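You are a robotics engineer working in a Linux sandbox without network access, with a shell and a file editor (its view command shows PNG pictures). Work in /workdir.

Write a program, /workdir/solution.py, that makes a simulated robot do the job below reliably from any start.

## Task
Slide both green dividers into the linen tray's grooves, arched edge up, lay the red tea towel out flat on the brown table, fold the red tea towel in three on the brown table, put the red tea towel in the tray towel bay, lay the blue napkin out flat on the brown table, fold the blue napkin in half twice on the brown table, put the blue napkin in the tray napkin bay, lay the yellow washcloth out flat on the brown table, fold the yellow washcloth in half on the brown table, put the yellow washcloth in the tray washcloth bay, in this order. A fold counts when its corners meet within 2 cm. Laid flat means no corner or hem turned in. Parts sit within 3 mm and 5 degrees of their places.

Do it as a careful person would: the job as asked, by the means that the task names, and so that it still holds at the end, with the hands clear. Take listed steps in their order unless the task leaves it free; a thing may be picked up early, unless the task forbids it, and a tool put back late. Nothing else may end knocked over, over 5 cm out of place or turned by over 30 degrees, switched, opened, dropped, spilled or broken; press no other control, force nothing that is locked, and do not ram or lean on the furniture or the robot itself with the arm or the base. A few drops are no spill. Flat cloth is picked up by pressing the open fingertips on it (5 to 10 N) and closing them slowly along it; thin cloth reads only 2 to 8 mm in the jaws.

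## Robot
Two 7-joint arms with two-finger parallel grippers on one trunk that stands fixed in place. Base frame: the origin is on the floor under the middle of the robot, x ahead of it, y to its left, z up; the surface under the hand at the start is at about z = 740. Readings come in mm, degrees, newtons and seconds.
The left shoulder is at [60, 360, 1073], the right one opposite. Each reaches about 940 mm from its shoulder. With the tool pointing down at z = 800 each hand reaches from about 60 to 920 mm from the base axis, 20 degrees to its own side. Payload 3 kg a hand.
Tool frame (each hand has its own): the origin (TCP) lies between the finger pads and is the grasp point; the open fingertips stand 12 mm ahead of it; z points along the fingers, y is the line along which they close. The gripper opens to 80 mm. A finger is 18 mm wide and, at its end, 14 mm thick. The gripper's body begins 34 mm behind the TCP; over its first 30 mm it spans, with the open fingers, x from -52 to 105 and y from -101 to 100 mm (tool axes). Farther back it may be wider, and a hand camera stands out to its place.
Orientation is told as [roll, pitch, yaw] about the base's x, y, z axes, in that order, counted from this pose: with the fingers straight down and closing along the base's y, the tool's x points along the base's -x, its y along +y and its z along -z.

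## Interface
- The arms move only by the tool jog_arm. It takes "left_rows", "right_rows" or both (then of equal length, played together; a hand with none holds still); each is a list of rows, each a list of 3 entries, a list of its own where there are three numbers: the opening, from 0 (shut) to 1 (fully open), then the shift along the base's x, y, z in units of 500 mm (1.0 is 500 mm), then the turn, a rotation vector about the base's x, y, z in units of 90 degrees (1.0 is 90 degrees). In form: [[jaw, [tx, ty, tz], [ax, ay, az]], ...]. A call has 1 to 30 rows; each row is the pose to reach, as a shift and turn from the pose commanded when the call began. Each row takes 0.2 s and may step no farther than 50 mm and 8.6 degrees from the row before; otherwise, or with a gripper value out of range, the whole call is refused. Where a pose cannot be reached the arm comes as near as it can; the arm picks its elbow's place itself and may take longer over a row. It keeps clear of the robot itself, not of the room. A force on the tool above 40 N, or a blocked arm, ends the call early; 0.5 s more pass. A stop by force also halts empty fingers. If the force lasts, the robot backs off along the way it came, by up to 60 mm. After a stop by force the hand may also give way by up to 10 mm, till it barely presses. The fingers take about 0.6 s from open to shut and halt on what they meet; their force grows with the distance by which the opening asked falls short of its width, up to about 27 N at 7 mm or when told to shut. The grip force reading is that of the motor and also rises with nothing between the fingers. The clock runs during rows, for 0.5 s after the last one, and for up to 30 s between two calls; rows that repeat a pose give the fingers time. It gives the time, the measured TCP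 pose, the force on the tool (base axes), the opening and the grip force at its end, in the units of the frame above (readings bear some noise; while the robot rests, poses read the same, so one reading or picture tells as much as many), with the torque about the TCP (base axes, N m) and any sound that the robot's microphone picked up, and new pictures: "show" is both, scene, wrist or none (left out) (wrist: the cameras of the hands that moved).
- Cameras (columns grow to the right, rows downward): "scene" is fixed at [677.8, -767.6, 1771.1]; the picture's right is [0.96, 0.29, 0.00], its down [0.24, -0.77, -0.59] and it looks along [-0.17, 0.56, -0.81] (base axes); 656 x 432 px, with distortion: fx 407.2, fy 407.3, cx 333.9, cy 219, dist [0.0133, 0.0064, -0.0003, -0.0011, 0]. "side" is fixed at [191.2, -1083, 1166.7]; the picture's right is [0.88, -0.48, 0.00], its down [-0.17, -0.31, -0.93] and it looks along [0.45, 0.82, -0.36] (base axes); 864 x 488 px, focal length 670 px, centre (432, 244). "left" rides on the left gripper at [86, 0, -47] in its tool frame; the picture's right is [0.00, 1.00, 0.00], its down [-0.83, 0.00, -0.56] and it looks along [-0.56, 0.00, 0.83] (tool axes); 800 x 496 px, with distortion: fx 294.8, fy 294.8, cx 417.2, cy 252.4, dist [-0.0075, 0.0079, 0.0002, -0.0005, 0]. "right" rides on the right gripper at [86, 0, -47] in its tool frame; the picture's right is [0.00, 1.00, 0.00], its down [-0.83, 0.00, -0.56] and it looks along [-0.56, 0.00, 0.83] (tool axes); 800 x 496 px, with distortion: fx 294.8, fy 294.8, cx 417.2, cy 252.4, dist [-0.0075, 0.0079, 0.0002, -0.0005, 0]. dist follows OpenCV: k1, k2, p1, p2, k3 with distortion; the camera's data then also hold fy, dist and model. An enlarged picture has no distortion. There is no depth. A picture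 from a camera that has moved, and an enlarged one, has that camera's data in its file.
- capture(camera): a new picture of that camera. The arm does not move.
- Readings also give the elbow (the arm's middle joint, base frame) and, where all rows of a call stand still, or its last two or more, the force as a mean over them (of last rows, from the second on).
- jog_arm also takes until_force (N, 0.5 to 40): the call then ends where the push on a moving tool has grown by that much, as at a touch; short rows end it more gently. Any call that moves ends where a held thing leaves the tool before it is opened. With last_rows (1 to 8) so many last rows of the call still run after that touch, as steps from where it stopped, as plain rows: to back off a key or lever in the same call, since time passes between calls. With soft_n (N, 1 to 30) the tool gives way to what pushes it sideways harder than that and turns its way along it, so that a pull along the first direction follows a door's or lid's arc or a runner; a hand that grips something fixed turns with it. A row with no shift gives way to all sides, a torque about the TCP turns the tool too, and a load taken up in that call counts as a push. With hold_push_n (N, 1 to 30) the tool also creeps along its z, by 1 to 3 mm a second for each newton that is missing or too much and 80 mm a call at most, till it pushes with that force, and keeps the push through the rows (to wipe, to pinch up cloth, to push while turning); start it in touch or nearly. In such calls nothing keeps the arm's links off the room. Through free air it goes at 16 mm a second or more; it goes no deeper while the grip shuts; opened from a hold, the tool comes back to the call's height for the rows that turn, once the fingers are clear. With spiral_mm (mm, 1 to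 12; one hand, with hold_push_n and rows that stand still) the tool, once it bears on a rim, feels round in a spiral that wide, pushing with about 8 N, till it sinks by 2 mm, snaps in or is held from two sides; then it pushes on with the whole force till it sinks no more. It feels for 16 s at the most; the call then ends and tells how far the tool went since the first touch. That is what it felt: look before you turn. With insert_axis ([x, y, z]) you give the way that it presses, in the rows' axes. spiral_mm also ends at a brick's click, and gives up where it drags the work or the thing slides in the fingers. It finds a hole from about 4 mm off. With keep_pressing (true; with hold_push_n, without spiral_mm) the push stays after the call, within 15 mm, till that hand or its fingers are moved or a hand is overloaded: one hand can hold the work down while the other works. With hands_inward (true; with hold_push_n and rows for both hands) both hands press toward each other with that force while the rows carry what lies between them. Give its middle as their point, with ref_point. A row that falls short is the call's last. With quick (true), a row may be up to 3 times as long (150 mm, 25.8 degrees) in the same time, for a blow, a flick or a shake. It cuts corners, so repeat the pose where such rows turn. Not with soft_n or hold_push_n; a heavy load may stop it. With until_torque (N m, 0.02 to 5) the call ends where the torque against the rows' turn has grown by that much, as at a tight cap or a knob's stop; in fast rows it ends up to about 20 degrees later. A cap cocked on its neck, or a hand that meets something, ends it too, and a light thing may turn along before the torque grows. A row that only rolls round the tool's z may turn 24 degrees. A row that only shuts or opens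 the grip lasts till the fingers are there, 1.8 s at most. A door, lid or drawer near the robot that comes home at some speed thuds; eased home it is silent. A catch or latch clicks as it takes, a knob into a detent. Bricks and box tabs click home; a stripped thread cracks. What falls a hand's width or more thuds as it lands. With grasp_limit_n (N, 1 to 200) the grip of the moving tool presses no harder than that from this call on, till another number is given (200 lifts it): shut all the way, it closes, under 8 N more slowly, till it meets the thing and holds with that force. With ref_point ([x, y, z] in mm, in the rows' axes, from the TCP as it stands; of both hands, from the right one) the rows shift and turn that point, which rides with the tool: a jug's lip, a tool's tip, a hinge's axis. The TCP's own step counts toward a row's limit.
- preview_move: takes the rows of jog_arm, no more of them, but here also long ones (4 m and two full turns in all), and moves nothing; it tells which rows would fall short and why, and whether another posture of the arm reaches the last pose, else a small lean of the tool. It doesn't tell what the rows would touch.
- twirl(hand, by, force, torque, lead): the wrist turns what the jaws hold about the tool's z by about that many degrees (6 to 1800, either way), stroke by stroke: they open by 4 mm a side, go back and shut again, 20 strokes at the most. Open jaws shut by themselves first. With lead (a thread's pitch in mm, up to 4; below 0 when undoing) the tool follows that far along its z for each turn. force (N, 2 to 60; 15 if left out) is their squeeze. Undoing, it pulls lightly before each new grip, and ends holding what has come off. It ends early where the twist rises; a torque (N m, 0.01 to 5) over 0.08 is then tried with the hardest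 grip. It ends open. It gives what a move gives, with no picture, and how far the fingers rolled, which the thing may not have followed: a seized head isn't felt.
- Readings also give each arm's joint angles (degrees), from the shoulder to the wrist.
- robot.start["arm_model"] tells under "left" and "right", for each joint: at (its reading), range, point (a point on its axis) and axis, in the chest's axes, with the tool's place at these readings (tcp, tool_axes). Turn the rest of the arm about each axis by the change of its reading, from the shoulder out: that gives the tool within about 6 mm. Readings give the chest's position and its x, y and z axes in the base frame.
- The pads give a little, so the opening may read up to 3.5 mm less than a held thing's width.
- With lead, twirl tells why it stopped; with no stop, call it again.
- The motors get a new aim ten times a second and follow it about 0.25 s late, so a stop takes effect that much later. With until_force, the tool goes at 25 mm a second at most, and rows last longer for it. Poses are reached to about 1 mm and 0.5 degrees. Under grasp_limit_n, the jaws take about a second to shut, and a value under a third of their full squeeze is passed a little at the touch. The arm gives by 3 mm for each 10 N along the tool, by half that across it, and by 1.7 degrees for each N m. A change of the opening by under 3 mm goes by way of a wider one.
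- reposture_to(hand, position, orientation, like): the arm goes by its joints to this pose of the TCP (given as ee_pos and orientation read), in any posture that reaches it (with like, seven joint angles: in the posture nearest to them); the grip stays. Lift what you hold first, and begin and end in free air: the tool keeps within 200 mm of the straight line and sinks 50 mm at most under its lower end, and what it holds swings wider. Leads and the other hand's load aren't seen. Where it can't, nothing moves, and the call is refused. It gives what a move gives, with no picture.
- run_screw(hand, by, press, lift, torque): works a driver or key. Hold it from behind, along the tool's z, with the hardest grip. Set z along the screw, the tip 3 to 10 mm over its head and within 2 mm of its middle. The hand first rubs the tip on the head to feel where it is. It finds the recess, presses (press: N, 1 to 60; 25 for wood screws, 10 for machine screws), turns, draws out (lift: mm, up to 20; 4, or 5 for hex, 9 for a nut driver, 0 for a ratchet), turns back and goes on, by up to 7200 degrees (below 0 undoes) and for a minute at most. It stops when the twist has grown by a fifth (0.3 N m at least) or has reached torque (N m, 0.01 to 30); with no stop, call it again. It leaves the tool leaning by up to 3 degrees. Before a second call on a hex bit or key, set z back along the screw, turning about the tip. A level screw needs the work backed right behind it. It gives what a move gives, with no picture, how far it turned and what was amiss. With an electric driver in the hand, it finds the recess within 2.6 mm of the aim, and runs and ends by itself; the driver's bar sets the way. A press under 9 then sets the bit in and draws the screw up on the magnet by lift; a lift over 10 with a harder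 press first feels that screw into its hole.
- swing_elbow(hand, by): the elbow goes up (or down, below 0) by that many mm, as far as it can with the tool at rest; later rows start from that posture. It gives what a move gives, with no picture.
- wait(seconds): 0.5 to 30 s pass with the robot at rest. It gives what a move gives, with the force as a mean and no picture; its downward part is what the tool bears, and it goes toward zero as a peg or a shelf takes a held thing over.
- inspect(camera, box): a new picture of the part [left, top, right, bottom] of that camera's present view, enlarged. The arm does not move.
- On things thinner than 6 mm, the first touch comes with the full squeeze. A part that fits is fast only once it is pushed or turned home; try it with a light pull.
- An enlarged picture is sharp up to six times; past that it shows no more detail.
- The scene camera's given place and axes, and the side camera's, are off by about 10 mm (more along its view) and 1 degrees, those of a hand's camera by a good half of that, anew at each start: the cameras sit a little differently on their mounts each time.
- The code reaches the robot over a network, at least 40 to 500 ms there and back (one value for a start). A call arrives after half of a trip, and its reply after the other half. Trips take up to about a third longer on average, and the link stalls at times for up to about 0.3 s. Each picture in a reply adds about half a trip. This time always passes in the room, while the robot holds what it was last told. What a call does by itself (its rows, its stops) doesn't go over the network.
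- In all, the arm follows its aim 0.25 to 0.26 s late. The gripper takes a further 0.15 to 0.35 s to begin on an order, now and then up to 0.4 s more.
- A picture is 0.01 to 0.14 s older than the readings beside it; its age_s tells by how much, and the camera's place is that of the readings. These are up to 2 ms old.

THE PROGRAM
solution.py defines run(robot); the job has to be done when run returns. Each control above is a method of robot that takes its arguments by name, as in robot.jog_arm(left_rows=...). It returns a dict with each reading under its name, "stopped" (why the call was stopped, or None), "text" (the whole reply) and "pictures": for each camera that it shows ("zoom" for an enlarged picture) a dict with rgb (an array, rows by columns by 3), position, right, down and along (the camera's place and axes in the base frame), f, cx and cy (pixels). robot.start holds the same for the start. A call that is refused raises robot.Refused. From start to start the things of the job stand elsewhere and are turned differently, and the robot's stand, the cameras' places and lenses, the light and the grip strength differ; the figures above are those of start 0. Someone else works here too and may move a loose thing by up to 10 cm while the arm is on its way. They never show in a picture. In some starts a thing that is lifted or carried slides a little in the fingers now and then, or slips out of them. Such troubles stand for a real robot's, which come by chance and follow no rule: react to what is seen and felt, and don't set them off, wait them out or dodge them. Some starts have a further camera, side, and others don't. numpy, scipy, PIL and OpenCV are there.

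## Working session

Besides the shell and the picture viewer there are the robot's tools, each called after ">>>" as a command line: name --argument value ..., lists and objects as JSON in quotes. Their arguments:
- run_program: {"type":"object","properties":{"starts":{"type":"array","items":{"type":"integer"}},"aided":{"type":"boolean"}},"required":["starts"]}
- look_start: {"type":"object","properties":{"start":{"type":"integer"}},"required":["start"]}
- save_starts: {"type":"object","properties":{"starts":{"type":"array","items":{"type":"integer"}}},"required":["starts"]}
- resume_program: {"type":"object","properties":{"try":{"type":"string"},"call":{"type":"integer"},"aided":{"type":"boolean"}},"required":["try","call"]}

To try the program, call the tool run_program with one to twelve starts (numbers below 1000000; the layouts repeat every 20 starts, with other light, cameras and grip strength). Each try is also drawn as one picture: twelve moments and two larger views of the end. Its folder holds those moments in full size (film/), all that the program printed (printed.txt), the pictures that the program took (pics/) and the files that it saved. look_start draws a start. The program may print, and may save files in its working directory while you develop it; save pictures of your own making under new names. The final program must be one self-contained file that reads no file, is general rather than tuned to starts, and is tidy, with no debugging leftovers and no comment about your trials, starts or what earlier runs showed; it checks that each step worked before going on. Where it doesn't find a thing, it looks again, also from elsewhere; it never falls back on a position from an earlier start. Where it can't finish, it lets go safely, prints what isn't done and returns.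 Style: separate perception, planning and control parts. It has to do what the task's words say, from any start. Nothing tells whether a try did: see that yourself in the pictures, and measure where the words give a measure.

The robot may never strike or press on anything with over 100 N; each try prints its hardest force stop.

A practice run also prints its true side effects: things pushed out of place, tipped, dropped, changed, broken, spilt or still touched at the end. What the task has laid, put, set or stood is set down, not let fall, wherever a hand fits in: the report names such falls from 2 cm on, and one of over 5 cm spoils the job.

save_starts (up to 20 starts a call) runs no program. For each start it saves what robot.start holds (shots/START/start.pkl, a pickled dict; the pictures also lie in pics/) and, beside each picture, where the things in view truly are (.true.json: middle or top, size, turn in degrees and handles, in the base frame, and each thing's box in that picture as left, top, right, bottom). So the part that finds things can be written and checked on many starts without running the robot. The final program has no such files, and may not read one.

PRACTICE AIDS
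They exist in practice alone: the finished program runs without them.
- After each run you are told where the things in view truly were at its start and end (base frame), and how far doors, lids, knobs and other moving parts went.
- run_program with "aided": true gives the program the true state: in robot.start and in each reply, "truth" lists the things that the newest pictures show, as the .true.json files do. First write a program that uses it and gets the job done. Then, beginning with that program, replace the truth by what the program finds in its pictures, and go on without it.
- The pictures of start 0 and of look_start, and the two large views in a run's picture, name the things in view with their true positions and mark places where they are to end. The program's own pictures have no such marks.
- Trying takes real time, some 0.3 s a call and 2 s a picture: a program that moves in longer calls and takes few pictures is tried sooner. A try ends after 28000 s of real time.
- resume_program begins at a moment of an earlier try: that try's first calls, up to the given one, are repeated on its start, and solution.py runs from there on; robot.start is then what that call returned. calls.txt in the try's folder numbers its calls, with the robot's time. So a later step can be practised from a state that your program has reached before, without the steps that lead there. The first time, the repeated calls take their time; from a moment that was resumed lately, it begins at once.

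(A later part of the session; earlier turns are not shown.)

```bash
cd /workdir && cat src/g_arms.py src/h_scene.py src/j_cloth.py
```

```text
# ======================================================================================
# Control: the arms
# ======================================================================================

Step = namedtuple("Step", "at axes opening", defaults=(None, None, None))


def between(a, b, share):
    change = Rotation.from_matrix(b.axes @ a.axes.T).as_rotvec()
    return Pose(a.at + share * (b.at - a.at),
                Rotation.from_rotvec(share * change).as_matrix() @ a.axes)


def raised(pose, by):
    return Pose(pose.at + by * UP, pose.axes)


class Arms:
    """Moves the hands through poses in the base frame and takes their pictures."""

    def __init__(self, robot):
        self.robot, self.reading = robot, robot.start
        self.aim = {hand: self.pose(hand) for hand in HANDS}
        self.opening = {hand: FULL_OPENING for hand in HANDS}
        self.mount = {hand: np.zeros(6) for hand in HANDS}

    def pose(self, hand):
        roll, pitch, yaw = self.reading[hand + "_orientation"]
        return Pose(vec(*self.reading[hand + "_ee_pos"]), tool(yaw, pitch, roll))

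    def width(self, hand):
        return self.reading[hand + "_gripper_width"]

    def force(self, hand):
        return vec(*self.reading[hand + "_contact_force"])

    @staticmethod
    def blend(hand, start, goal, share):
        """The pose part of the way, turning through the wrist's range and not past its stop."""
        spin = twist(hand, goal) - twist(hand, start)
        spin += easy_yaw(hand, goal.at) - easy_yaw(hand, start.at)
        pose = between(start, Pose(goal.at, turn(UP, -spin) @ goal.axes), share)
        return within_reach(hand, Pose(pose.at, turn(UP, share * spin) @ pose.axes))

    def rows(self, paths, step):
        """For each hand, a pose and an opening per row; the hands pass their steps together."""
        rows = {hand: [(self.aim[hand], self.opening[hand])] for hand in paths}
        for steps in zip(*paths.values()):
            legs, count = {}, 1
            for hand, (at, axes, opening) in zip(paths, (Step(*s) for s in steps)):
                start, before = rows[hand][-1]
                goal = Pose(start.at if at is None else at, start.axes if axes is None else axes)
                way = [self.blend(hand, start, goal, share) for share in np.linspace(0, 1, 21)]
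                for a, b in zip(way, way[1:]):
                    count = max(count, math.ceil(20 * size(b.at - a.at) / step),
                                math.ceil(20 * angle_of(b.axes @ a.axes.T) / 8.3))
                legs[hand] = (start, goal, before if opening is None else opening)
            for hand, (start, goal, opening) in legs.items():
                for k in range(1, count + 1):
                    pose, last = self.blend(hand, start, goal, k / count), rows[hand][-1][0]
                    parts = math.ceil(size(pose.at - last.at) / 49.5)
                    rows[hand].append((pose if parts < 2 else between(last, pose, 1 / parts), opening))
        return {hand: hand_rows[1:] for hand, hand_rows in rows.items()}

    def move(self, paths, step=48, hold=0, **options):
        """Runs each hand's list of steps; False if the robot ended the move early."""
        rows = {hand: r + r[-1:] * hold for hand, r in self.rows(paths, step).items()}
        for first in range(0, max(map(len, rows.values())), 30):
            orders = {}
            for hand in rows:
                base, part = self.aim[hand], rows[hand][first:first + 30]
                orders[hand + "_rows"] = [
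                    [opening / FULL_OPENING, ((pose.at - base.at) / 500).tolist(),
                     (Rotation.from_matrix(pose.axes @ base.axes.T).as_rotvec(True) / 90).tolist()]
                    for pose, opening in part]
                self.aim[hand], self.opening[hand] = part[-1]
            self.reading = self.robot.jog_arm(**orders, **options)
            yielding = "hold_push_n" in options or "soft_n" in options
            astray = any(size(self.pose(hand).at - self.aim[hand].at) > 9 for hand in rows)
            failed = bool(self.reading["stopped"]) or astray and not yielding
            if failed:
                break
        for hand in rows:
            # Rows count from the commanded pose, which the robot does not tell: estimate it.
            self.aim[hand] = between(self.aim[hand], self.pose(hand), 1 if failed or yielding else 0.6)
        return not failed

    def travel(self, paths, **options):
        """A move through free air, with upright elbows; a hand that stalls goes on by its joints."""
        self.straighten(paths)
        if not self.move(paths, **options):
            for hand, path in paths.items():
                goal = Step(*path[-1])
                self.rise([hand], max(NOMINAL_TABLE + 130 - self.aim[hand].at[2], 0))
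                self.reposture(hand, within_reach(hand, Pose(goal.at, goal.axes)))
            if not self.move({hand: path[-1:] for hand, path in paths.items()}, **options):
                return False
        self.straighten(paths)
        return True

    def posture(self, hand, pose):
        start = self.robot.start
        return upright_posture(start["arm_model"][hand], vec(*start["chest position"]), hand, pose)

    def straighten(self, hands):
        """Brings the elbows of raised hands back up where they have wandered."""
        for hand in hands:
            pose = self.aim[hand]
            if pose.at[2] > NOMINAL_TABLE + 115 and abs(
                    self.posture(hand, pose) - self.reading[hand + "_joint angles"]).max() > self.DRIFT:
                self.reposture(hand, pose)

    DRIFT = 25

    def reposture(self, hand, pose):
        angles = Rotation.from_matrix(pose.axes @ tool().T).as_euler("xyz", degrees=True)
        try:
            self.reading = self.robot.reposture_to(hand=hand, position=pose.at.tolist(), orientation=angles.tolist(),
                                                   like=self.posture(hand, pose).tolist())
        except self.robot.Refused:
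            return
        self.aim[hand] = self.pose(hand)

    def go(self, hand, pose=None, opening=None, **options):
        return self.move({hand: [Step(*(pose or (None, None)), opening)]}, **options)

    def rise(self, hands, by, **options):
        return self.move({hand: [raised(self.aim[hand], by)] for hand in hands}, **options)

    def settle(self, hand, pose, within=0.8):
        """Repeats an order till the hand stands where it is wanted."""
        for _ in range(4):
            now = self.pose(hand)
            if size(now.at - pose.at) < within and angle_of(now.axes @ pose.axes.T) < 0.4 * within:
                break
            self.go(hand, pose, hold=1)

    def push_down(self, hand, force, rows, **options):
        """Lets the hand sink till it bears on something with this force."""
        return self.go(hand, hold=rows, hold_push_n=force, insert_axis=[0, 0, -1], **options)

    def picture(self, hand, box=None):
        reply = (self.robot.inspect(camera=hand, box=box) if box
                 else self.robot.capture(camera=hand))
        return next(iter(reply["pictures"].values()))

    def view(self, hand, zoom=None):
        """The hand camera's present view; with zoom, the half width of a box about its middle."""
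        box = None
        if zoom:
            camera = self.robot.start["pictures"][hand]
            x, y, half = camera["cx"], camera["cy"], zoom * camera["f"]
            bottom = min(y + 0.62 * half, y + 0.37 * camera["f"])
            box = [int(x - half), max(int(bottom - 1.24 * half), 0), int(x + half), int(bottom)]
        return View(self.picture(hand, box), self.mount[hand])

    def view_from(self, hand, pose, zoom=None):
        self.travel({hand: [Step(*pose, FULL_OPENING)]}, hold=2)
        return self.view(hand, zoom)


# ======================================================================================
# Control: looking round
# ======================================================================================

HOME = {"left": Pose(vec(380, 430, 1080), tool()), "right": Pose(vec(380, -430, 1080), tool())}
SURVEY_AT = {"left": vec(540, 250, NOMINAL_TABLE), "right": vec(600, -400, NOMINAL_TABLE)}
SURVEY_VIEWS = ((330, -45, 30), (330, -35, 0), (330, 35, 0), (330, 45, 30), (450, 0, 25))


class Scene:
    """What has been measured of the table and the tray."""

    def __init__(self, arms):
        self.arms = arms
        self.table_z = self.near_x = self.wall_y = self.tray = self.rest_y = None
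        self.first_views = {}

    def survey(self):
        """Calibrates both hand cameras on their halves of the table, and measures the table."""
        pictures = {hand: [] for hand in HANDS}
        for shift in (0, -60):
            for height, yaw, pitch in SURVEY_VIEWS:
                self.arms.move({hand: [viewpoint(SURVEY_AT[hand] + (shift, 0, 0), height, sign * yaw, pitch)]
                                for hand, sign in zip(HANDS, (-1, 1))}, hold=2, show="wrist")
                for hand in HANDS:
                    pictures[hand].append(self.arms.reading["pictures"].get(hand)
                                          or self.arms.picture(hand))
            results = {hand: calibrate(pictures[hand], SURVEY_AT[hand]) for hand in HANDS}
            if all(mount is not None for mount, _ in results.values()):
                break
        else:
            raise Unfinished("the hand cameras found too little to calibrate on")
        for hand in HANDS:
            self.arms.mount[hand] = results[hand][0]
            self.first_views[hand] = View(pictures[hand][-1], results[hand][0])
        view = self.first_views["left"]
        self.table_z = table_height(results["left"][1])
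        self.near_x = table_edge(view, self.table_z, 0, (180, 420), (-100, 500))
        self.wall_y = table_edge(view, self.table_z, 1, (500, 780), (self.near_x + 20, self.near_x + 400))
        self.find_tray(self.first_views["right"])

    def find_tray(self, view=None):
        """Searches the right half of the table for the tray, from several places if need be."""
        rim_z = self.table_z + TRAY_RIM
        for shift in ((0, 0), (0, -120), (-100, 0), (0, 140)):
            if view is None:
                pose = overhead("right", SURVEY_AT["right"] + (*shift, 0), 450, 0, 25)
                view = self.arms.view_from("right", pose)
            tray = fit_tray(view, rim_z, search_tray(view, rim_z))
            if tray and self.tray:
                self.tray = Tray(tray.middle, tray.angle + 180 * (tray.along @ self.tray.along < 0))
            elif tray:
                self.tray = orient_tray(view, self.table_z + TRAY_FLOOR, tray)
            if tray:
                return
            view = None
        raise Unfinished("the tray was not found")

    def view_tray(self, spot_of, height, zoom):
        """A view from above a spot of the tray, on which the tray's pose is measured anew."""
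        rim_z = self.table_z + TRAY_RIM
        for _ in range(3):
            facing = 180 + (self.tray.angle + 90) % 180 - 90
            pose = overhead("right", lifted(spot_of(self.tray), rim_z), height, facing)
            view = self.arms.view_from("right", pose, zoom)
            tray = fit_tray(view, rim_z, self.tray)
            if tray:
                self.tray = tray
                return view
            self.find_tray()
        raise Unfinished("the tray could not be measured")


# ======================================================================================
# Control: handling cloth
# ======================================================================================

ASIDE = {"left": Pose(vec(300, 480, 1090), tool(-45)), "right": Pose(vec(300, -480, 1090), tool(45))}


class ClothHands:
    """The elementary moves on cloth: look, pinch, let go, trail, spread and turn over."""

    OPENING, SWEEP, PRESS, STEPWISE = 40.0, 1.0, 7.0, True

    def __init__(self, arms, scene):
        self.arms, self.scene, self.z = arms, scene, scene.table_z
        self.places, self.misses = {}, 0

    # Looking.

    def outline_in(self, view, cloth, around):
        plan = Plan(view, around, 430, self.z + cloth.thick)
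        x, y = np.moveaxis(plan.xy, -1, 0)
        area = (x > self.scene.near_x + 3) & (x < self.scene.near_x + 690) & (y < self.scene.wall_y - 4)
        mask = cloth_mask(plan, cloth.colour, area & (y > self.scene.tray.middle[1] + TRAY_WIDTH / 2 + 12))
        return None if mask is None else Outline(plan, mask)

    def view_of(self, spot, yaw=0):
        hand = "left" if spot[1] > -60 else "right"
        target = lifted((spot[0], min(spot[1], self.scene.wall_y - 190)), self.z)
        pose = viewpoint(target + 110 * lifted(toward(yaw), 0), 500, yaw, 24)
        if not feasible(hand, pose):
            pose = overhead(hand, target, 500, yaw, 20)
        self.work({hand: [Step(*pose, FULL_OPENING)]}, hold=2)
        return self.arms.view(hand, 0.95)

    def look(self, cloth):
        """The cloth's whole outline, from above where it was last seen or put, or else elsewhere."""
        near = self.scene.near_x
        spot, others = self.places[cloth], [vec(near + 200, 100), vec(near + 380, 380), vec(near + 250, -200)]
        for attempt in range(7):
            outline = self.outline_in(self.view_of(spot, -90 * (attempt % 3 == 2)), cloth, spot)
            if outline and not outline.cut_off:
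                self.places[cloth] = outline.centre
                return outline
            spot = outline.box().mean(0) if outline else others[attempt % 3]
        raise Unfinished(f"the {cloth.name} was not found")

    # Holding.

    def work(self, paths, **options):
        """Moves these hands while an idle one goes out of their way."""
        count = len(next(iter(paths.values())))
        idle = {hand: [Step(*ASIDE[hand], FULL_OPENING)] * count for hand in HANDS
                if hand not in paths and size(self.arms.aim[hand].at - ASIDE[hand].at) > 20}
        return self.arms.travel({**paths, **idle}, **options)

    def holding(self, hands):
        return all(0.7 < self.arms.width(hand) < 22 for hand in hands)

    def pinch(self, grips):
        """Presses the fingertips down and shuts them slowly, the inner one staying in its place."""
        arms, opening = self.arms, self.OPENING

        def place(grip, left_open):
            return grip.pose.at - lifted(grip.pinch.inward, 0) * (opening - self.SWEEP * (opening - left_open)) / 2

        def hover(height):
            poses = {hand: Pose(place(grip, opening) + height * UP, grip.pose.axes) for hand, grip in grips.items()}
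            return {hand: Step(*leaning(hand, pose) if height > 60 else pose, opening)
                    for hand, pose in poses.items()}

        def shut(placed, left_open):
            return {hand: Step(lifted(place(grip, placed), arms.aim[hand].at[2]), None, left_open)
                    for hand, grip in grips.items()}

        if not (self.work(in_step(hover(130))) and arms.move(in_step(hover(50), hover(12)), step=30, hold=1)):
            self.let_go(grips)
            return False
        stages, width = [shut(opening, opening)] * 5, opening
        for _ in range(3):
            widths = np.linspace(width, 0, max(round(width / 5), 1) + 1)
            for before, after in zip(widths, widths[1:]):
                if self.SWEEP == 0 or not stages:
                    stages += [shut(after, after)]
                elif self.STEPWISE:
                    stages += [shut(after, before), shut(after, after)]
                else:
                    stages += [shut(before, after)]
            if arms.move(in_step(*stages, shut(0, 0)), hold_push_n=self.PRESS, insert_axis=[0, 0, -1]):
                break
            stages, width = [], min(map(arms.width, grips))
        held = self.holding(grips)
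        self.misses = 0 if held else self.misses + 1
        if not held:
            self.let_go(grips)
        return held

    def let_go(self, hands, opening=36):
        arms = self.arms
        arms.move({hand: [Step(opening=opening)] for hand in hands})
        arms.move({hand: [raised(arms.aim[hand], 25), leaning(hand, raised(arms.aim[hand], 110))]
                   for hand in hands}, step=30)

    def carry(self, paths, **options):
        """Moves hands that hold cloth; if one loses it, the others put it down."""
        if self.arms.move(paths, **options) and self.holding(paths):
            return True
        self.arms.move({hand: [leaning(hand, Pose(lifted(self.arms.aim[hand].at, self.z + 90),
                                                  self.arms.aim[hand].axes), 20)] for hand in paths})
        self.let_go(paths)
        return False

    def one_grip(self, pinch):
        """The grip of the hand that reaches a pinch better, by that hand's name; or None."""
        if pinch.at[1] > self.scene.wall_y - 125:
            return None
        grips = {hand: plan_grip(hand, pinch, self.z) for hand in HANDS}
        hands = [hand for hand in HANDS if grips[hand]]
        hand = max(hands, key=lambda hand: reach_margin(hand, grips[hand].pose), default=None)
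        return hand and {hand: grips[hand]}

    # Moves.

    def shift(self, cloth, grips, spot):
        """Lifts a heap of cloth and puts it down at a spot."""
        (hand, grip), = grips.items()
        if not self.pinch(grips):
            return False
        self.places[cloth] = spot
        path = [tip_pose(grip.pinch.at, self.z + 240, tool(grip.yaw)), tip_pose(spot, self.z + 240, tool(-90)),
                tip_pose(spot, self.z + 25, tool(-90))]
        if not self.carry({hand: [leaning(hand, pose) for pose in path]}):
            return False
        self.let_go(grips)
        return True

    def trail(self, cloth, grips):
        """Lets the cloth hang from one pinch and draws it out along the table's near side."""
        (hand, grip), = grips.items()
        if not self.pinch(grips):
            return False
        length, way = diagonal(cloth), vec(0, 1 if hand == "left" else -1)
        middle = self.places[cloth] = vec(self.scene.near_x + 135, 60)
        end, yaw = middle + way * length / 2, -90 * way[1] - 45 * way[1]
        start = end - way * (length + 60)

        def at(xy, height, yaw=yaw):
            return leaning(hand, tip_pose(xy, self.z + height, tool(yaw)))

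        if not (self.carry({hand: [at(grip.pinch.at, 0.7 * length, grip.yaw), at(start, length + 15)]}, hold=3)
                and self.carry({hand: [at(start + 60 * way, length - 35), at(end - 35 * way, 28), at(end, 9)]},
                               step=36)):
            return False
        self.let_go(grips)
        return True

    def spread(self, cloth, grips, slack):
        """Lifts the cloth by two pinches, pulls them taut and lays it down toward the robot."""
        arms, scene = self.arms, self.scene
        if not self.pinch(grips):
            return False
        left, right = (arms.pose(hand).at[:2] for hand in HANDS)
        span, bearing = size(left - right), heading(left - right)
        drop = cloth.length if span < 1.15 * cloth.width else cloth.width
        breadth = max(span + 22, cloth.width)
        end = vec(max(scene.near_x + 70, 372), min(scene.rest_y + 20 + breadth / 2, scene.wall_y - 240 - breadth / 2))
        self.places[cloth] = end + (drop / 2 - BITE, 0)

        def at(run, height, span, tilt):
            return pair_steps(grips, end + (run, 0), self.z + height, span, tilt=tilt)

        run = next(run for run in np.arange(1.3 * drop + 60, 0, -10) if all(
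            reach_margin(hand, pose) > 12 for hand, pose in at(run, drop + 20, span + slack, 35).items()))
        up = pair_steps(grips, (left + right) / 2, self.z + 0.6 * drop, span - 12, bearing)
        over = pair_steps(grips, ((left + right) / 2 + end + (run, 0)) / 2, self.z + drop + 20, span - 12,
                          (bearing + 90) / 2, 15)
        up, over = ({hand: leaning(hand, pose) for hand, pose in stage.items()} for stage in (up, over))
        if not self.carry(in_step(up, over, at(run, drop + 20, span - 12, 35)), step=40):
            return False
        arms.move(in_step(at(run, drop + 20, span + slack, 35)), step=5, until_force=3)
        span = arms.pose("left").at[1] - arms.pose("right").at[1] - 4
        if not self.carry(in_step(at(run, drop + 10, span, 35), at(run - 50, drop - 40, span, 35),
                                  at(45, 26, span, 12), at(0, cloth.thick + 5, span, 0)), step=34):
            return False
        self.let_go(grips)
        return True

    def turn_over(self, cloth, grips, targets, layers):
        """Carries pinched hem over to the targets, on a cloth that is so many layers thick there."""
        if not self.pinch(grips):
            return False
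        end_z = self.z + 2 * layers * cloth.thick + 7
        paths = {hand: [leaning(hand, tip_pose(xy, z, tool(grip.yaw)), 16)
                        for xy, z in fold_arc(self.arms.pose(hand).at[:2], targets[hand], self.z, end_z)]
                 for hand, grip in grips.items()}
        if not self.carry(paths, step=26, hold=1):
            return False
        self.let_go(grips)
        return True

    def lay_in(self, cloth, grip, length, layers):
        """Lets a folded cloth hang from one end and lays it lengthwise into its bay."""
        tray, floor_z = self.scene.tray, self.z + TRAY_FLOOR
        bay, hang = tray.bay(CLOTHS.index(cloth)), length - BITE
        way = -tray.across * np.sign(tray.across[1])
        yaw = heading(way) + 90
        if reach_margin("right", tip_pose(bay + way * length / 2, floor_z, tool(yaw))) < 25:
            way = -way
        end, start = bay + way * (length / 2 - BITE), bay - way * (length / 2 + 4)
        clear_z = floor_z + DIVIDER_HEIGHT + hang + 35
        rest_z = floor_z + layers * cloth.thick + 8

        def at(xy, z, yaw=yaw):
            return leaning("right", tip_pose(xy, z, tool(yaw)))

        if not self.pinch({"right": grip}):
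            return False
        over = grip.pinch.at + 0.8 * hang * grip.pinch.inward
        self.places[cloth] = over
        if not self.carry({"right": [at(over, self.z + hang, grip.yaw), at(over, clear_z, grip.yaw)]}, step=30):
            return False
        self.mark("hang")
        self.places[cloth] = bay
        if not self.carry({"right": [at(bay, clear_z), at(bay, clear_z), at(bay, clear_z),
                                     at(bay, floor_z + hang + 15), at(start, floor_z + hang + 15)]}, step=30, hold=2):
            return False
        self.mark("in")
        if not self.carry({"right": [at(start + 8 * way, floor_z + hang), at(start + 45 * way, floor_z + hang - 22),
                                     at(end - 25 * way, rest_z + 30), at(end, rest_z)]}, step=18, hold=1):
            return False
        self.mark("laid")
        self.let_go(["right"], 26)
        return True

    def mark(self, what):
        pass
```

```bash
cd /workdir && cat src/k_linen.py src/z_job.py src/i_dividers.py
```

```text
# ======================================================================================
# Control: one cloth from heap to bay
# ======================================================================================

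class Linen:
    """Spreads, folds and stows the cloths, judging each move by a new look."""

    def __init__(self, arms, scene):
        self.arms, self.scene, self.z = arms, scene, scene.table_z
        self.hands = ClothHands(arms, scene)
        self.waiting = list(CLOTHS)
        for cloth in CLOTHS:
            outline = self.hands.outline_in(scene.first_views["left"], cloth, SURVEY_AT["left"])
            self.hands.places[cloth] = outline.centre if outline else SURVEY_AT["left"][:2]

    def make_room(self, cloth):
        """Moves the cloths that wait their turn to free spots along the wall."""
        scene, places = self.scene, self.hands.places
        for other in self.waiting:
            for _ in range(3):
                free = [spot for spot in (vec(scene.near_x + run, scene.wall_y - 135) for run in (430, 160))
                        if all(size(spot - places[one]) > 200 for one in self.waiting if one is not other)]
                if other is cloth or not free or places[other][1] > scene.wall_y - 185:
                    break
                outline = self.hands.look(other)
                deep = ndimage.distance_transform_edt(outline.mask) > 25
                spots = outline.plan.xy[deep]
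                pinch = Pinch(spots[np.argmin(np.linalg.norm(spots - outline.centre, axis=1))], vec(1, 0))
                grip = plan_grip("left", pinch, self.z)
                if grip:
                    self.hands.shift(other, {"left": grip}, free[0])

    def flatten(self, cloth):
        last, stalls, best = None, 0, 0
        for _ in range(24):
            self.make_room(cloth)
            outline = self.hands.look(cloth)
            if is_flat(outline, cloth):
                return outline
            stalls, best = (0, outline.area) if outline.area > 1.05 * best else (stalls + 1, best)
            if stalls > 2:
                stalls = best = 0
                last = self.draw_out(cloth, outline, None)
            else:
                last = self.open_out(cloth, outline, last)
        raise Unfinished(f"the {cloth.name} would not lie flat")

    def open_out(self, cloth, outline, last):
        deeper = 8 * self.hands.misses
        for hem in find_hems(outline, cloth) if self.hands.misses < 3 else []:
            if hem.score < (0.35 if last == "trail" else 0.2):
                break
            long = size(hem.first.at - hem.second.at) > 1.15 * cloth.width
            if long and outline.area > 0.8 * cloth.length * cloth.width:
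                continue
            grips = plan_pair((hem_pinch(outline, hem.first, 1, deeper=deeper),
                               hem_pinch(outline, hem.second, -1, deeper=deeper)), self.z)
            if grips:
                return "hem" if self.hands.spread(cloth, grips, 30) else None
        a, b = far_ends(outline)
        if last == "trail" and size(a.at - b.at) > 0.68 * diagonal(cloth):
            grips = plan_pair(slant_pinches(outline, cloth), self.z)
            if grips:
                return "slant" if self.hands.spread(cloth, grips, 70) else last
        return self.draw_out(cloth, outline, last)

    def draw_out(self, cloth, outline, last):
        misses = self.hands.misses
        tips = sorted(outline.tips, key=lambda tip: -tip.trueness - size(tip.at - outline.centre) / 200)
        options = list(filter(None, (self.hands.one_grip(tip_pinch(outline, tip, 12 * (misses % 2))) for tip in tips)))
        if not options:
            raise Unfinished(f"the {cloth.name} lies out of reach")
        return "trail" if self.hands.trail(cloth, options[misses // 2 % len(options)]) else None

    def fold(self, cloth, outline, way, share, layers):
        """Turns the hem that lies farthest along a way over, by a share of the cloth's extent."""
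        corners = outline.corners()
        k = max(range(4), key=lambda k: (corners[k - 1].at + corners[k].at) @ way)
        before, a, b, after = (corners[(k + n) % 4] for n in (-2, -1, 0, 1))
        a_to, b_to = a.at + share * (before.at - a.at), b.at + share * (after.at - b.at)
        if size(a.at - b.at) > 170:
            grips = plan_pair((hem_pinch(outline, a, 1), hem_pinch(outline, b, -1)), self.z)
        else:
            grips = self.hands.one_grip(middle_pinch(outline, a, b))
        if not grips:
            return False
        along, along_to = unit(b.at - a.at), unit(b_to - a_to)
        targets = {hand: (a_to + b_to) / 2 + (grip.pinch.at - (a.at + b.at) / 2) @ along * along_to
                   - (LANDING * BITE + (1 - self.hands.SWEEP) * 12) * left_of(along_to) for hand, grip in grips.items()}
        return self.hands.turn_over(cloth, grips, targets, layers)

    def stow(self, cloth, outline, layers):
        corners = outline.corners()
        k = min(range(4), key=lambda k: (corners[k - 1].at + corners[k].at)[1])
        pinch = middle_pinch(outline, corners[k - 1], corners[k])
        length = np.ptp(outline.points @ pinch.inward)
        grip = plan_grip("right", pinch, self.z, outward=vec(-1, 0))
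        return self.hands.lay_in(cloth, grip, length, layers)


LANDING = 1.0


def is_flat(outline, cloth):
    corners = outline.corners()
    sides = [size(corners[k].at - corners[k - 1].at) for k in range(4)]
    if cloth.length > cloth.width:
        sides = np.roll(sides, 1 - np.argmax(sides) % 2)
    return (min(tip.trueness for tip in corners) > 0.3
            and abs(np.array(sides) - (cloth.width, cloth.length) * 2).max() < 14)

def run(robot):
    arms = Arms(robot)
    scene = Scene(arms)
    scene.survey()
    arms.go("left", HOME["left"])
    DividerFitter(arms, scene).fit_both()

# ======================================================================================
# Control: the dividers
# ======================================================================================

class DividerFitter:
    """Takes the dividers from wherever they are and slides them into the grooves."""

    HEIGHT, ZOOM = 260, 0.72

    def __init__(self, arms, scene):
        self.arms, self.scene = arms, scene
        self.floor_z = scene.table_z + TRAY_FLOOR
        self.rim_z = scene.table_z + TRAY_RIM
        self.carry_z = self.rim_z + 35
        self.clear_spot = vec(scene.near_x + 160, -20)
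        self.filled = []
        self.hints = [spot for spot, _ in GreenShapes(scene.first_views["right"]).patches(self.rim_z)]

    def fit_both(self):
        for side in (1, -1):
            for attempt in range(10):
                occupants = self.look_at_groove(side, attempt)
                if occupants is None:
                    continue
                if any(is_seated(divider, self.scene.tray, side, self.floor_z) for divider in occupants):
                    self.filled.append(side)
                    break
                held = self.take(occupants[0] if occupants else self.find_loose())
                if held:
                    self.insert(held, side)
            else:
                raise Unfinished("a divider would not go into its groove")

    # Looking.

    def measure(self, spot, angle, view=None, variant=0):
        """The dividers near a spot, from a view straight down and one from either side."""
        target, yaw = lifted(spot, self.rim_z), 90 + angle % 180
        view = view or self.arms.view_from("right", overhead("right", target, self.HEIGHT, yaw), self.ZOOM)
        slanted = [viewpoint(target, self.HEIGHT, yaw + flip, pitch)
                   for flip in (0, 180) for pitch in ((10, 54), (54, 10))[variant % 2]]
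        slanted = min(slanted, key=lambda pose: (not feasible("right", pose), reach_margin("right", pose) < 40))
        return find_dividers([view, self.arms.view_from("right", slanted, self.ZOOM)], self.rim_z - 10)

    def look_at_groove(self, side, variant):
        """The dividers in or over a groove; None if something green there can't be made out."""
        view = self.scene.view_tray(lambda tray: tray.groove(side), self.HEIGHT, self.ZOOM)
        tray = self.scene.tray
        line = lifted(tray.place(np.stack(np.meshgrid(side * GROOVE_AT + np.arange(-6, 7, 3),
                                                      np.arange(-140, 141, 4)), -1)), self.rim_z)
        if GreenShapes(view).share(line.reshape(-1, 3)) < 0.02:
            return []
        found = self.measure(tray.groove(side), tray.angle + 90, view, variant)
        return [divider for divider in found if self.is_loose(divider)] or None

    def is_loose(self, divider):
        return not any(is_seated(divider, self.scene.tray, side, self.floor_z) for side in self.filled)

    def loose_patches(self, view):
        tray = self.scene.tray
        return [(spot, angle) for spot, angle in GreenShapes(view).patches(self.rim_z)
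                if size(spot - view.at[:2]) < 420
                and not any(size(spot - tray.groove(side)) < 20
                            and abs(toward(angle) @ tray.along) < 0.06 for side in self.filled)]

    def find_loose(self):
        """The pose of a divider that is in no groove yet; a standing one if there is one."""
        places = self.hints[:1] + [self.clear_spot + (220, -120), self.scene.tray.middle, self.clear_spot]
        for variant, place in enumerate(places):
            view = self.arms.view_from("right", overhead("right", lifted(place, self.rim_z), 330, 180))
            for spot in sorted(self.loose_patches(view), key=lambda patch: size(patch[0] - place) > 120):
                found = list(filter(self.is_loose, self.measure(*spot, variant=variant)))
                if found:
                    found.sort(key=lambda divider: (not is_standing(divider), divider.at[0]))
                    self.hints = [divider.at[:2] for divider in found[1:]]
                    if self.scene.rest_y is None:
                        self.scene.rest_y = rest_border(found)
                    return found[0]
        raise Unfinished("a divider was not found")

    # Handling.

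    def grip(self, hand, grasp, divider, opening):
        """Closes a hand on the divider; gives the divider's pose in the tool's frame, or None."""
        arms = self.arms
        arms.move({hand: [raised(grasp, 110), Step(*raised(grasp, 45), opening)]}, hold=1)
        arms.settle(hand, raised(grasp, 45), within=1.5)
        if arms.go(hand, grasp, step=6, hold=1, until_force=8) or size(arms.pose(hand).at - grasp.at) < 5:
            arms.go(hand, opening=0, hold=2)
            if arms.width(hand) > 6:
                return held_pose(arms.pose(hand), divider, arms.width(hand))
        self.let_go(hand, opening)
        return None

    def let_go(self, hand, opening):
        self.arms.go(hand, opening=opening, hold=1)
        self.arms.rise([hand], 90)

    def lift(self, hand, divider):
        """Raises the held divider clear of rest and tray; False if it slipped out."""
        foot_z = (divider.at + divider_corners() @ divider.axes.T)[:, 2].min()
        self.arms.rise([hand], max(self.carry_z - foot_z, 20), step=20, hold=1)
        return self.still_held(hand)

    def still_held(self, hand):
        if self.arms.width(hand) > 6:
            return True
        self.hints.insert(0, self.arms.pose(hand).at[:2])
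        self.arms.rise([hand], 60)
        return False

    def take(self, divider):
        """Gets a divider upright into the right hand, or at least one step nearer to that."""
        table_z = self.scene.table_z
        if is_standing(divider):
            held = self.grip("right", top_grasp(divider), divider, 30)
            return held if held and self.lift("right", divider) else None
        if abs(divider.axes[2, 0]) > 0.99 and size(divider.at[:2] - self.clear_spot) < 40:
            grasp = end_grasp(divider, table_z)
            if feasible("left", grasp) and grasp.axes[0, 1] > 0.7:
                return self.hand_over(divider, grasp)
        grasp = crosswise_grasp(divider, table_z)
        goal = divider_on_table(divider, self.clear_spot, table_z)
        grasp = min((grasp, flipped(grasp)), key=lambda pose: max(
            abs(twist("right", pose)), abs(twist("right", compose(goal, compose(inverse(divider), pose))))))
        held = self.grip("right", grasp, divider, 76)
        if held and self.lift("right", divider):
            self.set_down(held)
        return None

    def set_down(self, held):
        """Puts the right hand's divider on the bare table, to be measured and taken anew."""
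        arms = self.arms
        goal = divider_on_table(compose(arms.pose("right"), held), self.clear_spot, self.scene.table_z)
        pose = compose(goal, inverse(held))
        arms.move({"right": [raised(pose, 110), raised(pose, 60)]})
        if self.still_held("right"):
            arms.go("right", raised(pose, 4), step=6, until_force=4)
            arms.push_down("right", 5, 8)
            self.let_go("right", min(arms.width("right") + 30, FULL_OPENING))
            self.hints.insert(0, self.clear_spot)

    def hand_over(self, divider, grasp):
        """The left hand stands a flat divider up in the air, and the right takes it from above."""
        arms = self.arms
        arms.go("right", Pose(lifted(self.clear_spot + (60, -300), self.rim_z + 250), tool(90)))
        held, taken = self.grip("left", grasp, divider, 76), None
        if held and self.lift("left", divider):
            offer = Pose(lifted(self.clear_spot + (110, 92), self.scene.table_z + 150), tool(-90, 0, 90))
            arms.move({"left": [Step(offer.at + (-60, 0, 20)), offer]}, hold=1)
            if self.still_held("left"):
                upright = compose(arms.pose("left"), held)
                take = top_grasp(upright, shifts=(40,))
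                taken = self.grip("right", take, upright, 40)
                if not taken:
                    arms.go("right", HOME["right"])
                    arms.move({"left": [Step(offer.at + (-60, 0, 20), grasp.axes), raised(grasp, 15)]})
                    arms.push_down("left", 5, 8)
                arms.go("left", opening=FULL_OPENING, hold=1)
                arms.go("left", Pose(arms.aim["left"].at - 70 * arms.aim["left"].axes[:, 2], None))
        arms.move({"left": [raised(arms.aim["left"], 80), HOME["left"]]})
        return taken

    def insert(self, held, side):
        """Sets the divider's right end into its groove, levels it and lets it slide home."""
        arms, tray = self.arms, self.scene.tray
        sense = np.sign(compose(arms.pose("right"), held).axes[1, 1])

        def hand_at(shift, foot, tilt):
            return compose(divider_over_groove(tray, side, sense, shift, self.rim_z + foot, tilt),
                           inverse(held))

        arms.move({"right": [hand_at(2, self.carry_z - self.rim_z, 0), hand_at(2, 14, 3)]}, hold=1)
        if not self.still_held("right"):
            return
        arms.settle("right", hand_at(2, 14, 3))
        arms.move({"right": [hand_at(2, 2, 3), hand_at(-1, 2, 3), hand_at(-1, -2, 1.5), hand_at(-0.5, -6, 0)]},
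                  step=3, soft_n=4)
        arms.push_down("right", 9, 12, soft_n=3)
        if not self.still_held("right"):
            return
        if arms.pose("right").at[2] - hand_at(0, self.floor_z - self.rim_z, 0).at[2] < 12:
            self.let_go("right", 30)
        else:
            arms.rise(["right"], 70, step=15)
            self.set_down(held)
```

```bash
cd /workdir && cat dev/build.sh dev/keys.py dev/debug.py dev/dc.py dev/dbg2.py dev/x3.py dev/x4.py dev/e.sh dev/dry.py dev/dv.py; cat /tmp/d2.py
```

```text
#!/bin/bash
# build.sh [experiment file]: dev build with logging
cd /workdir; cat src/*.py dev/keys.py dev/debug.py dev/dc.py dev/dbg2.py $@ > solution.py; python3 -m py_compile solution.py && python3 -m pyflakes solution.py 2>/dev/null | head -20
KEYS={0: (525, -180), 1: (478, -216), 2: (470, -249), 3: (536, -213), 4: (522, -206), 5: (550, -297), 6: (629, -230), 7: (615, -296), 8: (564, -305), 9: (498, -179), 10: (511, -266), 11: (559, -203), 12: (603, -265), 13: (614, -231), 14: (658, -238), 15: (625, -206), 16: (514, -193), 17: (597, -324), 18: (495, -273), 19: (501, -213)}
# ---- dev harness
import pickle, sys, traceback, os
np.set_printoptions(precision=1,suppress=True,linewidth=200)
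_LOG=[]
def log(*a):
    if not _LOG: _LOG.append(open('log.txt','w'))
    print(*a,file=_LOG[0],flush=True)
class Spy:
    def __init__(s,r): s.r=r; s.start=r.start; s.Refused=r.Refused; s.n=0; s.T={}
    def __getattr__(s,name):
        def f(**kw):
            try: r=getattr(s.r,name)(**kw); s.n+=1
            except s.Refused as e: log('   REFUSED',name,str(e)[:200]); raise
            for t in r.get('truth') or []: s.T[t['name']]=t
            who=[]; fr=sys._getframe(1)
            while fr and len(who)<2:
                c=fr.f_code.co_name
                if c not in ('move','go','rise','view','picture','view_from','f','<listcomp>','<dictcomp>') and not c.startswith('_'): who.append(c)
                fr=fr.f_back
            if 'left_ee_pos' in r:
                hs=[h for h in HANDS if h+'_rows' in kw] or HANDS
                log(f"[{s.n}] {'<'.join(who)} t={r['t']:.1f}",*[k[:4] for k in kw if 'rows' not in k],('STOP '+r['stopped'][8:100]) if r['stopped'] else '',*[f"{h[0]}:{r[h+'_ee_pos']}{r[h+'_orientation']} F{np.array(r[h+'_contact_force'])} w{r[h+'_gripper_width']} J{[round(a) for a in r[h+'_joint angles']]} E{[round(a) for a in r[h+'_elbow']]}".replace(', ',',') for h in hs],*[(k+str(r[k]))[:150] for k in r if 'reach' in k or 'sound' in k or 'short' in k])
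            else: log(f"[{s.n}] {name} {'<'.join(who)}")
            return r
        return f
def which(robot):
    return min(KEYS,key=lambda k:size(vec(*KEYS[k])-robot.start['right_ee_pos'][:2]))
def wrap(owner,name,after):
    g=owner[name] if isinstance(owner,dict) else getattr(owner,name)
    def _w(*a,**k):
        r=g(*a,**k); after(r,*a,**k); return r
    if isinstance(owner,dict): owner[name]=_w
    else: setattr(owner,name,_w)
SPY=[]
def dump(name,x): pickle.dump(x,open(f'{name}{SPY[0].n:03d}.pkl','wb'))
def _fd(r,views,z):
    for p in r: log('    DIV',p.at,'yaw %.1f'%((heading(p.axes[:,1]))%180-90),'arch',p.axes[:,2]*57.3)
wrap(globals(),'find_dividers',_fd)
wrap(globals(),'fit_tray',lambda r,*a: log('    TRAY',r and (r.middle,round(r.angle,2))))
_run=run
def run(robot):
    s=Spy(robot); SPY.append(s)
    try: EXP(s,which(robot)) if 'EXP' in globals() else _run(s)
    except Exception: log(traceback.format_exc()); print(traceback.format_exc()[-300:])
def draw(o,name=None,marks=(),lines=(),text=''):
    im=o.plan.rgb[:,:,::-1].copy(); im[~o.plan.seen]//=3
    P=lambda xy: tuple(int(v) for v in np.round(o.plan.pixel(xy)))
    cv2.polylines(im,[np.round(o.plan.pixel(o.points)).astype(np.int32)],True,(0,255,0),1)
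    for c in o.tips:
        cv2.circle(im,P(c.at),3,(255,255,0),1)
        if c.trueness>0.05 or c.angle<80: cv2.putText(im,f"{c.angle:.0f}/{c.trueness:.1f}",tuple(np.array(P(c.at-c.inward*20))-[30,-5]),0,0.55,(255,255,255),1,cv2.LINE_AA)
    for p in marks: cv2.circle(im,P(p),7,(255,0,255),2)
    for a,b in lines: cv2.line(im,P(a),P(b),(255,0,255),3)
    q=np.array(P(o.centre))+300; im=np.pad(im,((300,300),(300,300),(0,0)))[q[1]-250:q[1]+250,q[0]-280:q[0]+280].copy()
    cv2.putText(im,text,(5,490),0,0.8,(0,0,0),4,cv2.LINE_AA); cv2.putText(im,text,(5,490),0,0.8,(255,255,255),2,cv2.LINE_AA)
    if name: cv2.imwrite(name,im)
    return im
def tile(ims,cols,w):
    ims=[cv2.resize(i,(w,w*ims[0].shape[0]//ims[0].shape[1]),interpolation=cv2.INTER_AREA) for i in ims]
    ims+=[ims[0]*0]*(-len(ims)%cols)
    return np.vstack([np.hstack(ims[k:k+cols]) for k in range(0,len(ims),cols)])
# ---- cloth dev hooks
def snap(arms,hands,tag):
    for h in hands:
        p=SPY[0].r.inspect(camera=h,box=[267,230,567,416])['pictures']['zoom']
        cv2.imwrite(f'f{SPY[0].n:03d}_{tag}_{h[0]}.jpg',cv2.resize(p['rgb'][:,:,::-1],(400,248),interpolation=cv2.INTER_AREA))
def far_snap(at,tag,half=230):
    "zoom of the fixed cameras round a place; refreshes the truth"
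    for cam in ('scene','side'):
        c=SPY[0].start['pictures'].get(cam)
        if not c: continue
        d=at-vec(*c['position']); z=d@c['along']; u=c['cx']+c['f']*(d@c['right'])/z; v=c['cy']+c['f']*(d@c['down'])/z; r=c['f']*half/z
        H,W=c['rgb'].shape[:2]; u=np.clip(u,r*1.2,W-r*1.2); v=np.clip(v,r,H-r)
        p=SPY[0].inspect(camera=cam,box=[int(u-r*1.2),int(v-r),int(u+r*1.2),int(v+r)])['pictures']['zoom']
        cv2.imwrite(f's{SPY[0].n:03d}_{tag}_{cam}.jpg',cv2.resize(p['rgb'][:,:,::-1],(480,400),interpolation=cv2.INTER_AREA))
LAST={}
def _looked(o,s,cloth):
    c=o.corners(); sides=[round(size(c[k].at-c[k-1].at)) for k in range(4)]
    H=find_hems(o,cloth)
    log('   LOOK',cloth.colour,'area %.3f'%(o.area/cloth.length/cloth.width),'sides',sides,'true',[round(t.trueness,2) for t in c],'hems',[round(h.score,2) for h in H[:3]],'at',o.centre)
    LAST.update(o=o,name=f'o{SPY[0].n:03d}{cloth.colour[0]}.jpg',text=' '.join(map(str,sides)))
    draw(o,LAST['name'],text=LAST['text'])
    if SAVE: pickle.dump((cv2.imencode('.png',o.plan.rgb)[1],o.plan.origin,np.packbits(o.plan.seen),cloth.colour,s.scene.near_x,s.scene.wall_y),open(f'p{SPY[0].n:03d}.pkl','wb'))
SAVE=True; SNAP=False
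wrap(ClothHands,'look',_looked)
_hold=ClothHands.holding
def _holding(s,hands):
    LAST['w']=[s.arms.width(h) for h in hands]; return _hold(s,hands)
ClothHands.holding=_holding
def _pinched(r,s,grips,*a,**k):
    who=sys._getframe(2).f_code.co_name; P=[g.pinch for g in grips.values()]
    log('   PINCH',who,r,LAST.get('w'))
    if 'o' in LAST: draw(LAST['o'],LAST['name'],marks=[p.at for p in P],lines=[(p.at,p.at-30*p.inward) for p in P],text=LAST['text']+' '+who[:6]+('' if r else ' X'))
    if who in ('turn_over','lay_in') and LAST.get('snap'):
        snap(s.arms,list(grips),'pinch')
wrap(ClothHands,'pinch',_pinched)
def quick_scene(robot):
    arms=Arms(robot); scene=Scene(arms); scene.survey()
    arms.go("left", HOME["left"]); DividerFitter(arms, scene).fit_both()
    log('scene',scene.table_z,scene.near_x,scene.wall_y,scene.rest_y)
    return arms,scene
def truth(cloth,tag=''):
    t=SPY[0].T.get(cloth.name); log('   TRUTH',tag,cloth.colour,{k:v for k,v in (t or {}).items() if k not in('name','box')})
def EXP(robot,key):
    global BITE,is_flat
    var=(key//3)%4
    BITE,ClothHands.OPENING,ClothHands.SWEEP,ClothHands.STEPWISE=[(30,40,1,1),(30,40,0,1),(38,48,1,1),(30,40,1,0)][var]
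    arms,scene=quick_scene(robot); L=Linen(arms,scene); H=L.hands
    order=list(CLOTHS[key%3:]+CLOTHS[:key%3]); L.waiting=order[:]
    LAST['snap']=1; n={}
    H.mark=lambda what: far_snap(arms.pose('right').at-(0,0,120 if what!='laid' else 0),what)
    lk=ClothHands.look
    def look(s,c):
        n[c]=n.get(c,0)+1
        if n[c]>17: raise Unfinished('enough')
        return lk(s,c)
    ClothHands.look=look
    def is_flat(o,c):
        cs=o.corners(); b=o.box(); sides=sorted([size(b[0]-b[1]),size(b[1]-b[2])])
        ok=min(t.trueness for t in cs)>0.2 and o.area>0.94*sides[0]*sides[1] and sides[0]>0.93*c.width and sides[1]>0.9*c.length
        return ok and (c is not TOWEL or np.ptp(b[:,0])>np.ptp(b[:,1]))
    for cloth in order:
        try:
            o=L.flatten(cloth); truth(cloth,'flat'); n[cloth]=0
            steps={TOWEL:[((1,0),0.655,1),((-1,0),1,1.5)],NAPKIN:[((1,0),1,1),((0,1),1,2)],WASHCLOTH:[((1,0),1,1)]}[cloth]
            for way,share,layers in steps:
                for _ in range(2):
                    ok=L.fold(cloth,o,vec(*way),share,layers); H.places[cloth]=o.centre; o=H.look(cloth); truth(cloth,'fold')
                    log('NOTE',LAST['text'])
                    if ok: break
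            for _ in range(2):
                if L.stow(cloth,o,{TOWEL:3,NAPKIN:4,WASHCLOTH:2}[cloth]): break
                o=H.look(cloth)
            bay=scene.tray.bay(CLOTHS.index(cloth))
            v=arms.view_from('right',overhead('right',lifted(bay,750),330,180),0.72); truth(cloth,'bay')
            pickle.dump(v.__dict__,open(f'bay_{cloth.colour}.pkl','wb'))
            cv2.imwrite(f'b{SPY[0].n:03d}{cloth.colour[0]}.jpg',Plan(v,bay,190,755).rgb[:,:,::-1])
        except Unfinished as e:
            log('Unfinished:',e)
            if cloth is order[-1]: break
            n[cloth]=0; o=H.look(cloth)
            g=plan_grip('left',Pinch(o.centre,vec(1,0)),740)
            if g: H.shift(cloth,{'left':g},vec(400,-170))
        L.waiting.remove(cloth)
def rect(x0,x1,y0,y1):
    p=Plan.__new__(Plan); p.origin=vec(100,-300); p.cell=1.; st=np.arange(860.); p.xy=p.origin+np.stack(np.meshgrid(st,st,indexing='ij'),-1); p.seen=np.ones((860,860),bool); p.rgb=np.zeros((860,860,3),np.uint8)
    return Outline(p,(p.xy[...,0]>x0)&(p.xy[...,0]<x1)&(p.xy[...,1]>y0)&(p.xy[...,1]<y1))
def EXP(robot,key):
    arms=Arms(robot); sc=Scene(arms); sc.table_z,sc.near_x,sc.wall_y,sc.rest_y,sc.tray=820,300,628,-30,Tray((625,-480),0)
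    Arms.DRIFT=[999,25][key%2]
    L=Linen.__new__(Linen); L.arms,L.scene,L.z=arms,sc,820; H=L.hands=ClothHands(arms,sc); y=-10
    H.holding=lambda h:True; H.SWEEP,H.STEPWISE=1,0; arms.view=lambda *a:None
    mv=arms.move
    def move(paths,**k):
        if 'hold_push_n' in k: return True
        return mv(paths,**k)
    arms.move=move
    if key==0:
        for rows in ([[1,[0,0,-0.1],[0,0,0]],[1,[0.1,0,-0.1],[0,0,0.5]]],[[1,[0,0,-0.1],[0,0,0]],[1,[-0.1,-0.8,-0.1],[0,0,0]],[1,[1.1,0,-0.1],[0,0,0]]]):
            r=robot.r.preview_move(left_rows=rows,right_rows=[[1,[0,0,0],[0,0,0]]]*len(rows)); log({k:v for k,v in r.items() if k!='pictures'})
    for _ in range(2):
      for f in (lambda:L.draw_out(TOWEL,rect(400,520,250,400),None),lambda:L.open_out(TOWEL,rect(342,600,y,y+415),'hem'),lambda:L.fold(TOWEL,rect(342,760,y,y+260),vec(1,0),.655,1),
              lambda:L.fold(TOWEL,rect(342,627,y,y+260),vec(-1,0),1,1.5),lambda:L.stow(WASHCLOTH,rect(342,472,y,y+260),2)):
        H.view_of(vec(500,130)); f()
#!/bin/bash
W=${W:-2500} /workdir/dev/ev.sh $@ | sed -E 's/turn_over/F/g; s/spread/S/g; s/trail/T/g; s/shift/sh/g; s/STOP\[[0-9]*\]left/!/g; s/(REACH\[[0-9]+\]) (REACH\[[0-9]+\] )+/\1+ /g; s/(STOP\[[0-9]+\]\?) (STOP\[[0-9]+\]\? )+/\1+ /g'
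# dry run of the cloth moves against a perfect fake robot, on a saved outline
import sys,pickle,glob,numpy as np
src=open('/workdir/solution.py').read(); exec(src)
os.chdir('/tmp')
class Fake:
    Refused=Exception
    def __init__(s):
        s.start=pickle.load(open('/workdir/shots/0/start.pkl','rb')); s.r=dict(s.start); s.P={h:Pose(vec(*s.start[h+'_ee_pos']),tool()) for h in HANDS}; s.worst=[]
    def inspect(s,**kw): return {'pictures':{'zoom':s.start['pictures']['left']}}
    def jog_arm(s,**kw):
        n=0
        for h in HANDS:
            rows=kw.get(h+'_rows')
            if not rows: continue
            b=s.P[h]; prev=b; n=len(rows); assert n<=30
            for j,t,a in rows:
                p=Pose(b.at+500*vec(*t),Rotation.from_rotvec(vec(*a)*90,degrees=True).as_matrix()@b.axes)
                assert 0<=j<=1 and size(p.at-prev.at)<=50 and angle_of(p.axes@prev.axes.T)<=8.6,(j,size(p.at-prev.at),angle_of(p.axes@prev.axes.T)); prev=p
                if reach_margin(h,p)<3 or abs(twist(h,p))>158: s.worst.append((sys._getframe(3).f_code.co_name,h,p.at.round(),round(reach_margin(h,p)),round(twist(h,p))))
            s.P[h]=p; s.r[h+'_ee_pos']=p.at.tolist(); s.r[h+'_orientation']=Rotation.from_matrix(p.axes@np.diag([-1.,1,-1])).as_euler('xyz',degrees=True).tolist(); s.r[h+'_gripper_width']=max(80*j,2)
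        s.r['t']+=0.2*n+0.8; s.r['stopped']=None
        return dict(s.r)
if __name__=='__main__':
  C={c.colour:c for c in CLOTHS}
  for f in sorted(glob.glob('/workdir/runs/005_start*/p*.pkl'))[::3]:
    fk=Fake(); sp=Spy(fk); SPY[:]=[sp]; arms=Arms(sp); sc=Scene(arms); sc.table_z,sc.near_x,sc.wall_y,sc.rest_y,sc.tray=740,300,628,-30,Tray((625,-480),0)
    p,m,c,off,colour=pickle.load(open(f,'rb')); sc.first_views['left']=View(p,m); L=Linen(arms,sc); cl=C[colour]
    o=L.hands.outline_in(View(p,m),cl,c); L.hands.view_of(o.centre); t0=fk.r['t']
    r=L.open_out(cl,o,'trail'); t1=fk.r['t']
    if o.area>0.85*cl.length*cl.width: L.fold(cl,o,vec(1,0),1,1)
    print(f[18:],colour,r,round(t1-t0),round(fk.r['t']-t1),len(fk.worst),min(fk.worst,key=lambda w:w[3]) if fk.worst else '')
import sys,pickle,glob
src=''.join(open(f).read() for f in sorted(glob.glob('/workdir/src/*.py')))
exec(src)
np.set_printoptions(precision=2,suppress=True,linewidth=200)
def load(f):
    vs=[]
    for d in pickle.load(open(f,'rb')):
        v=View.__new__(View); v.__dict__.update(d); vs.append(v)
    return vs
exec(open('/workdir/dev/dry.py').read().replace("__name__=='__main__'","0"))
import time
far_snap=lambda *a,**k:None
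snap=lambda *a,**k:None
def rect(x0,x1,y0,y1):
    class P: pass
    p=Plan.__new__(Plan); p.origin=vec(100,-300); p.cell=1.; st=np.arange(860.); p.xy=p.origin+np.stack(np.meshgrid(st,st,indexing='ij'),-1); p.seen=np.ones((860,860),bool); p.rgb=np.zeros((860,860,3),np.uint8)
    return Outline(p,(p.xy[...,0]>x0)&(p.xy[...,0]<x1)&(p.xy[...,1]>y0)&(p.xy[...,1]<y1))
for ry in (-55,-25,16):
  fk=Fake(); sp=Spy(fk); SPY[:]=[sp]; arms=Arms(sp); sc=Scene(arms); sc.table_z,sc.near_x,sc.wall_y,sc.rest_y,sc.tray=740,300,628,ry,Tray((625,-480),0)
  sc.first_views['left']=View(fk.start['pictures']['left']); L=Linen(arms,sc); y=ry+20
  def T(name,f):
    t0=fk.r['t']; c=time.time(); fk.worst=[]; r=f(); print(ry,name,r,round(fk.r['t']-t0),round(time.time()-c,1),len(fk.worst),fk.worst[:1],end=' | ')
  T('towel long',lambda:L.open_out(TOWEL,rect(342,617,y,y+430),'hem'))
  T('towel1',lambda:L.fold(TOWEL,rect(342,772,y,y+275),vec(1,0),.655,1))
  T('towel2',lambda:L.fold(TOWEL,rect(342,627,y,y+275),vec(-1,0),1,1.5))
  T('stow',lambda:L.stow(TOWEL,rect(484,627,y,y+275),3))
  T('nap1',lambda:L.fold(NAPKIN,rect(342,634,y,y+292),vec(1,0),1,1))
  T('nap2',lambda:L.fold(NAPKIN,rect(342,488,y,y+292),vec(0,1),1,2))
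  T('stow',lambda:L.stow(NAPKIN,rect(342,488,y,y+146),4))
  T('stow',lambda:L.stow(WASHCLOTH,rect(342,472,y,y+260),2))
  T('trail',lambda:L.draw_out(TOWEL,rect(400,520,250,400),None)); print()
```

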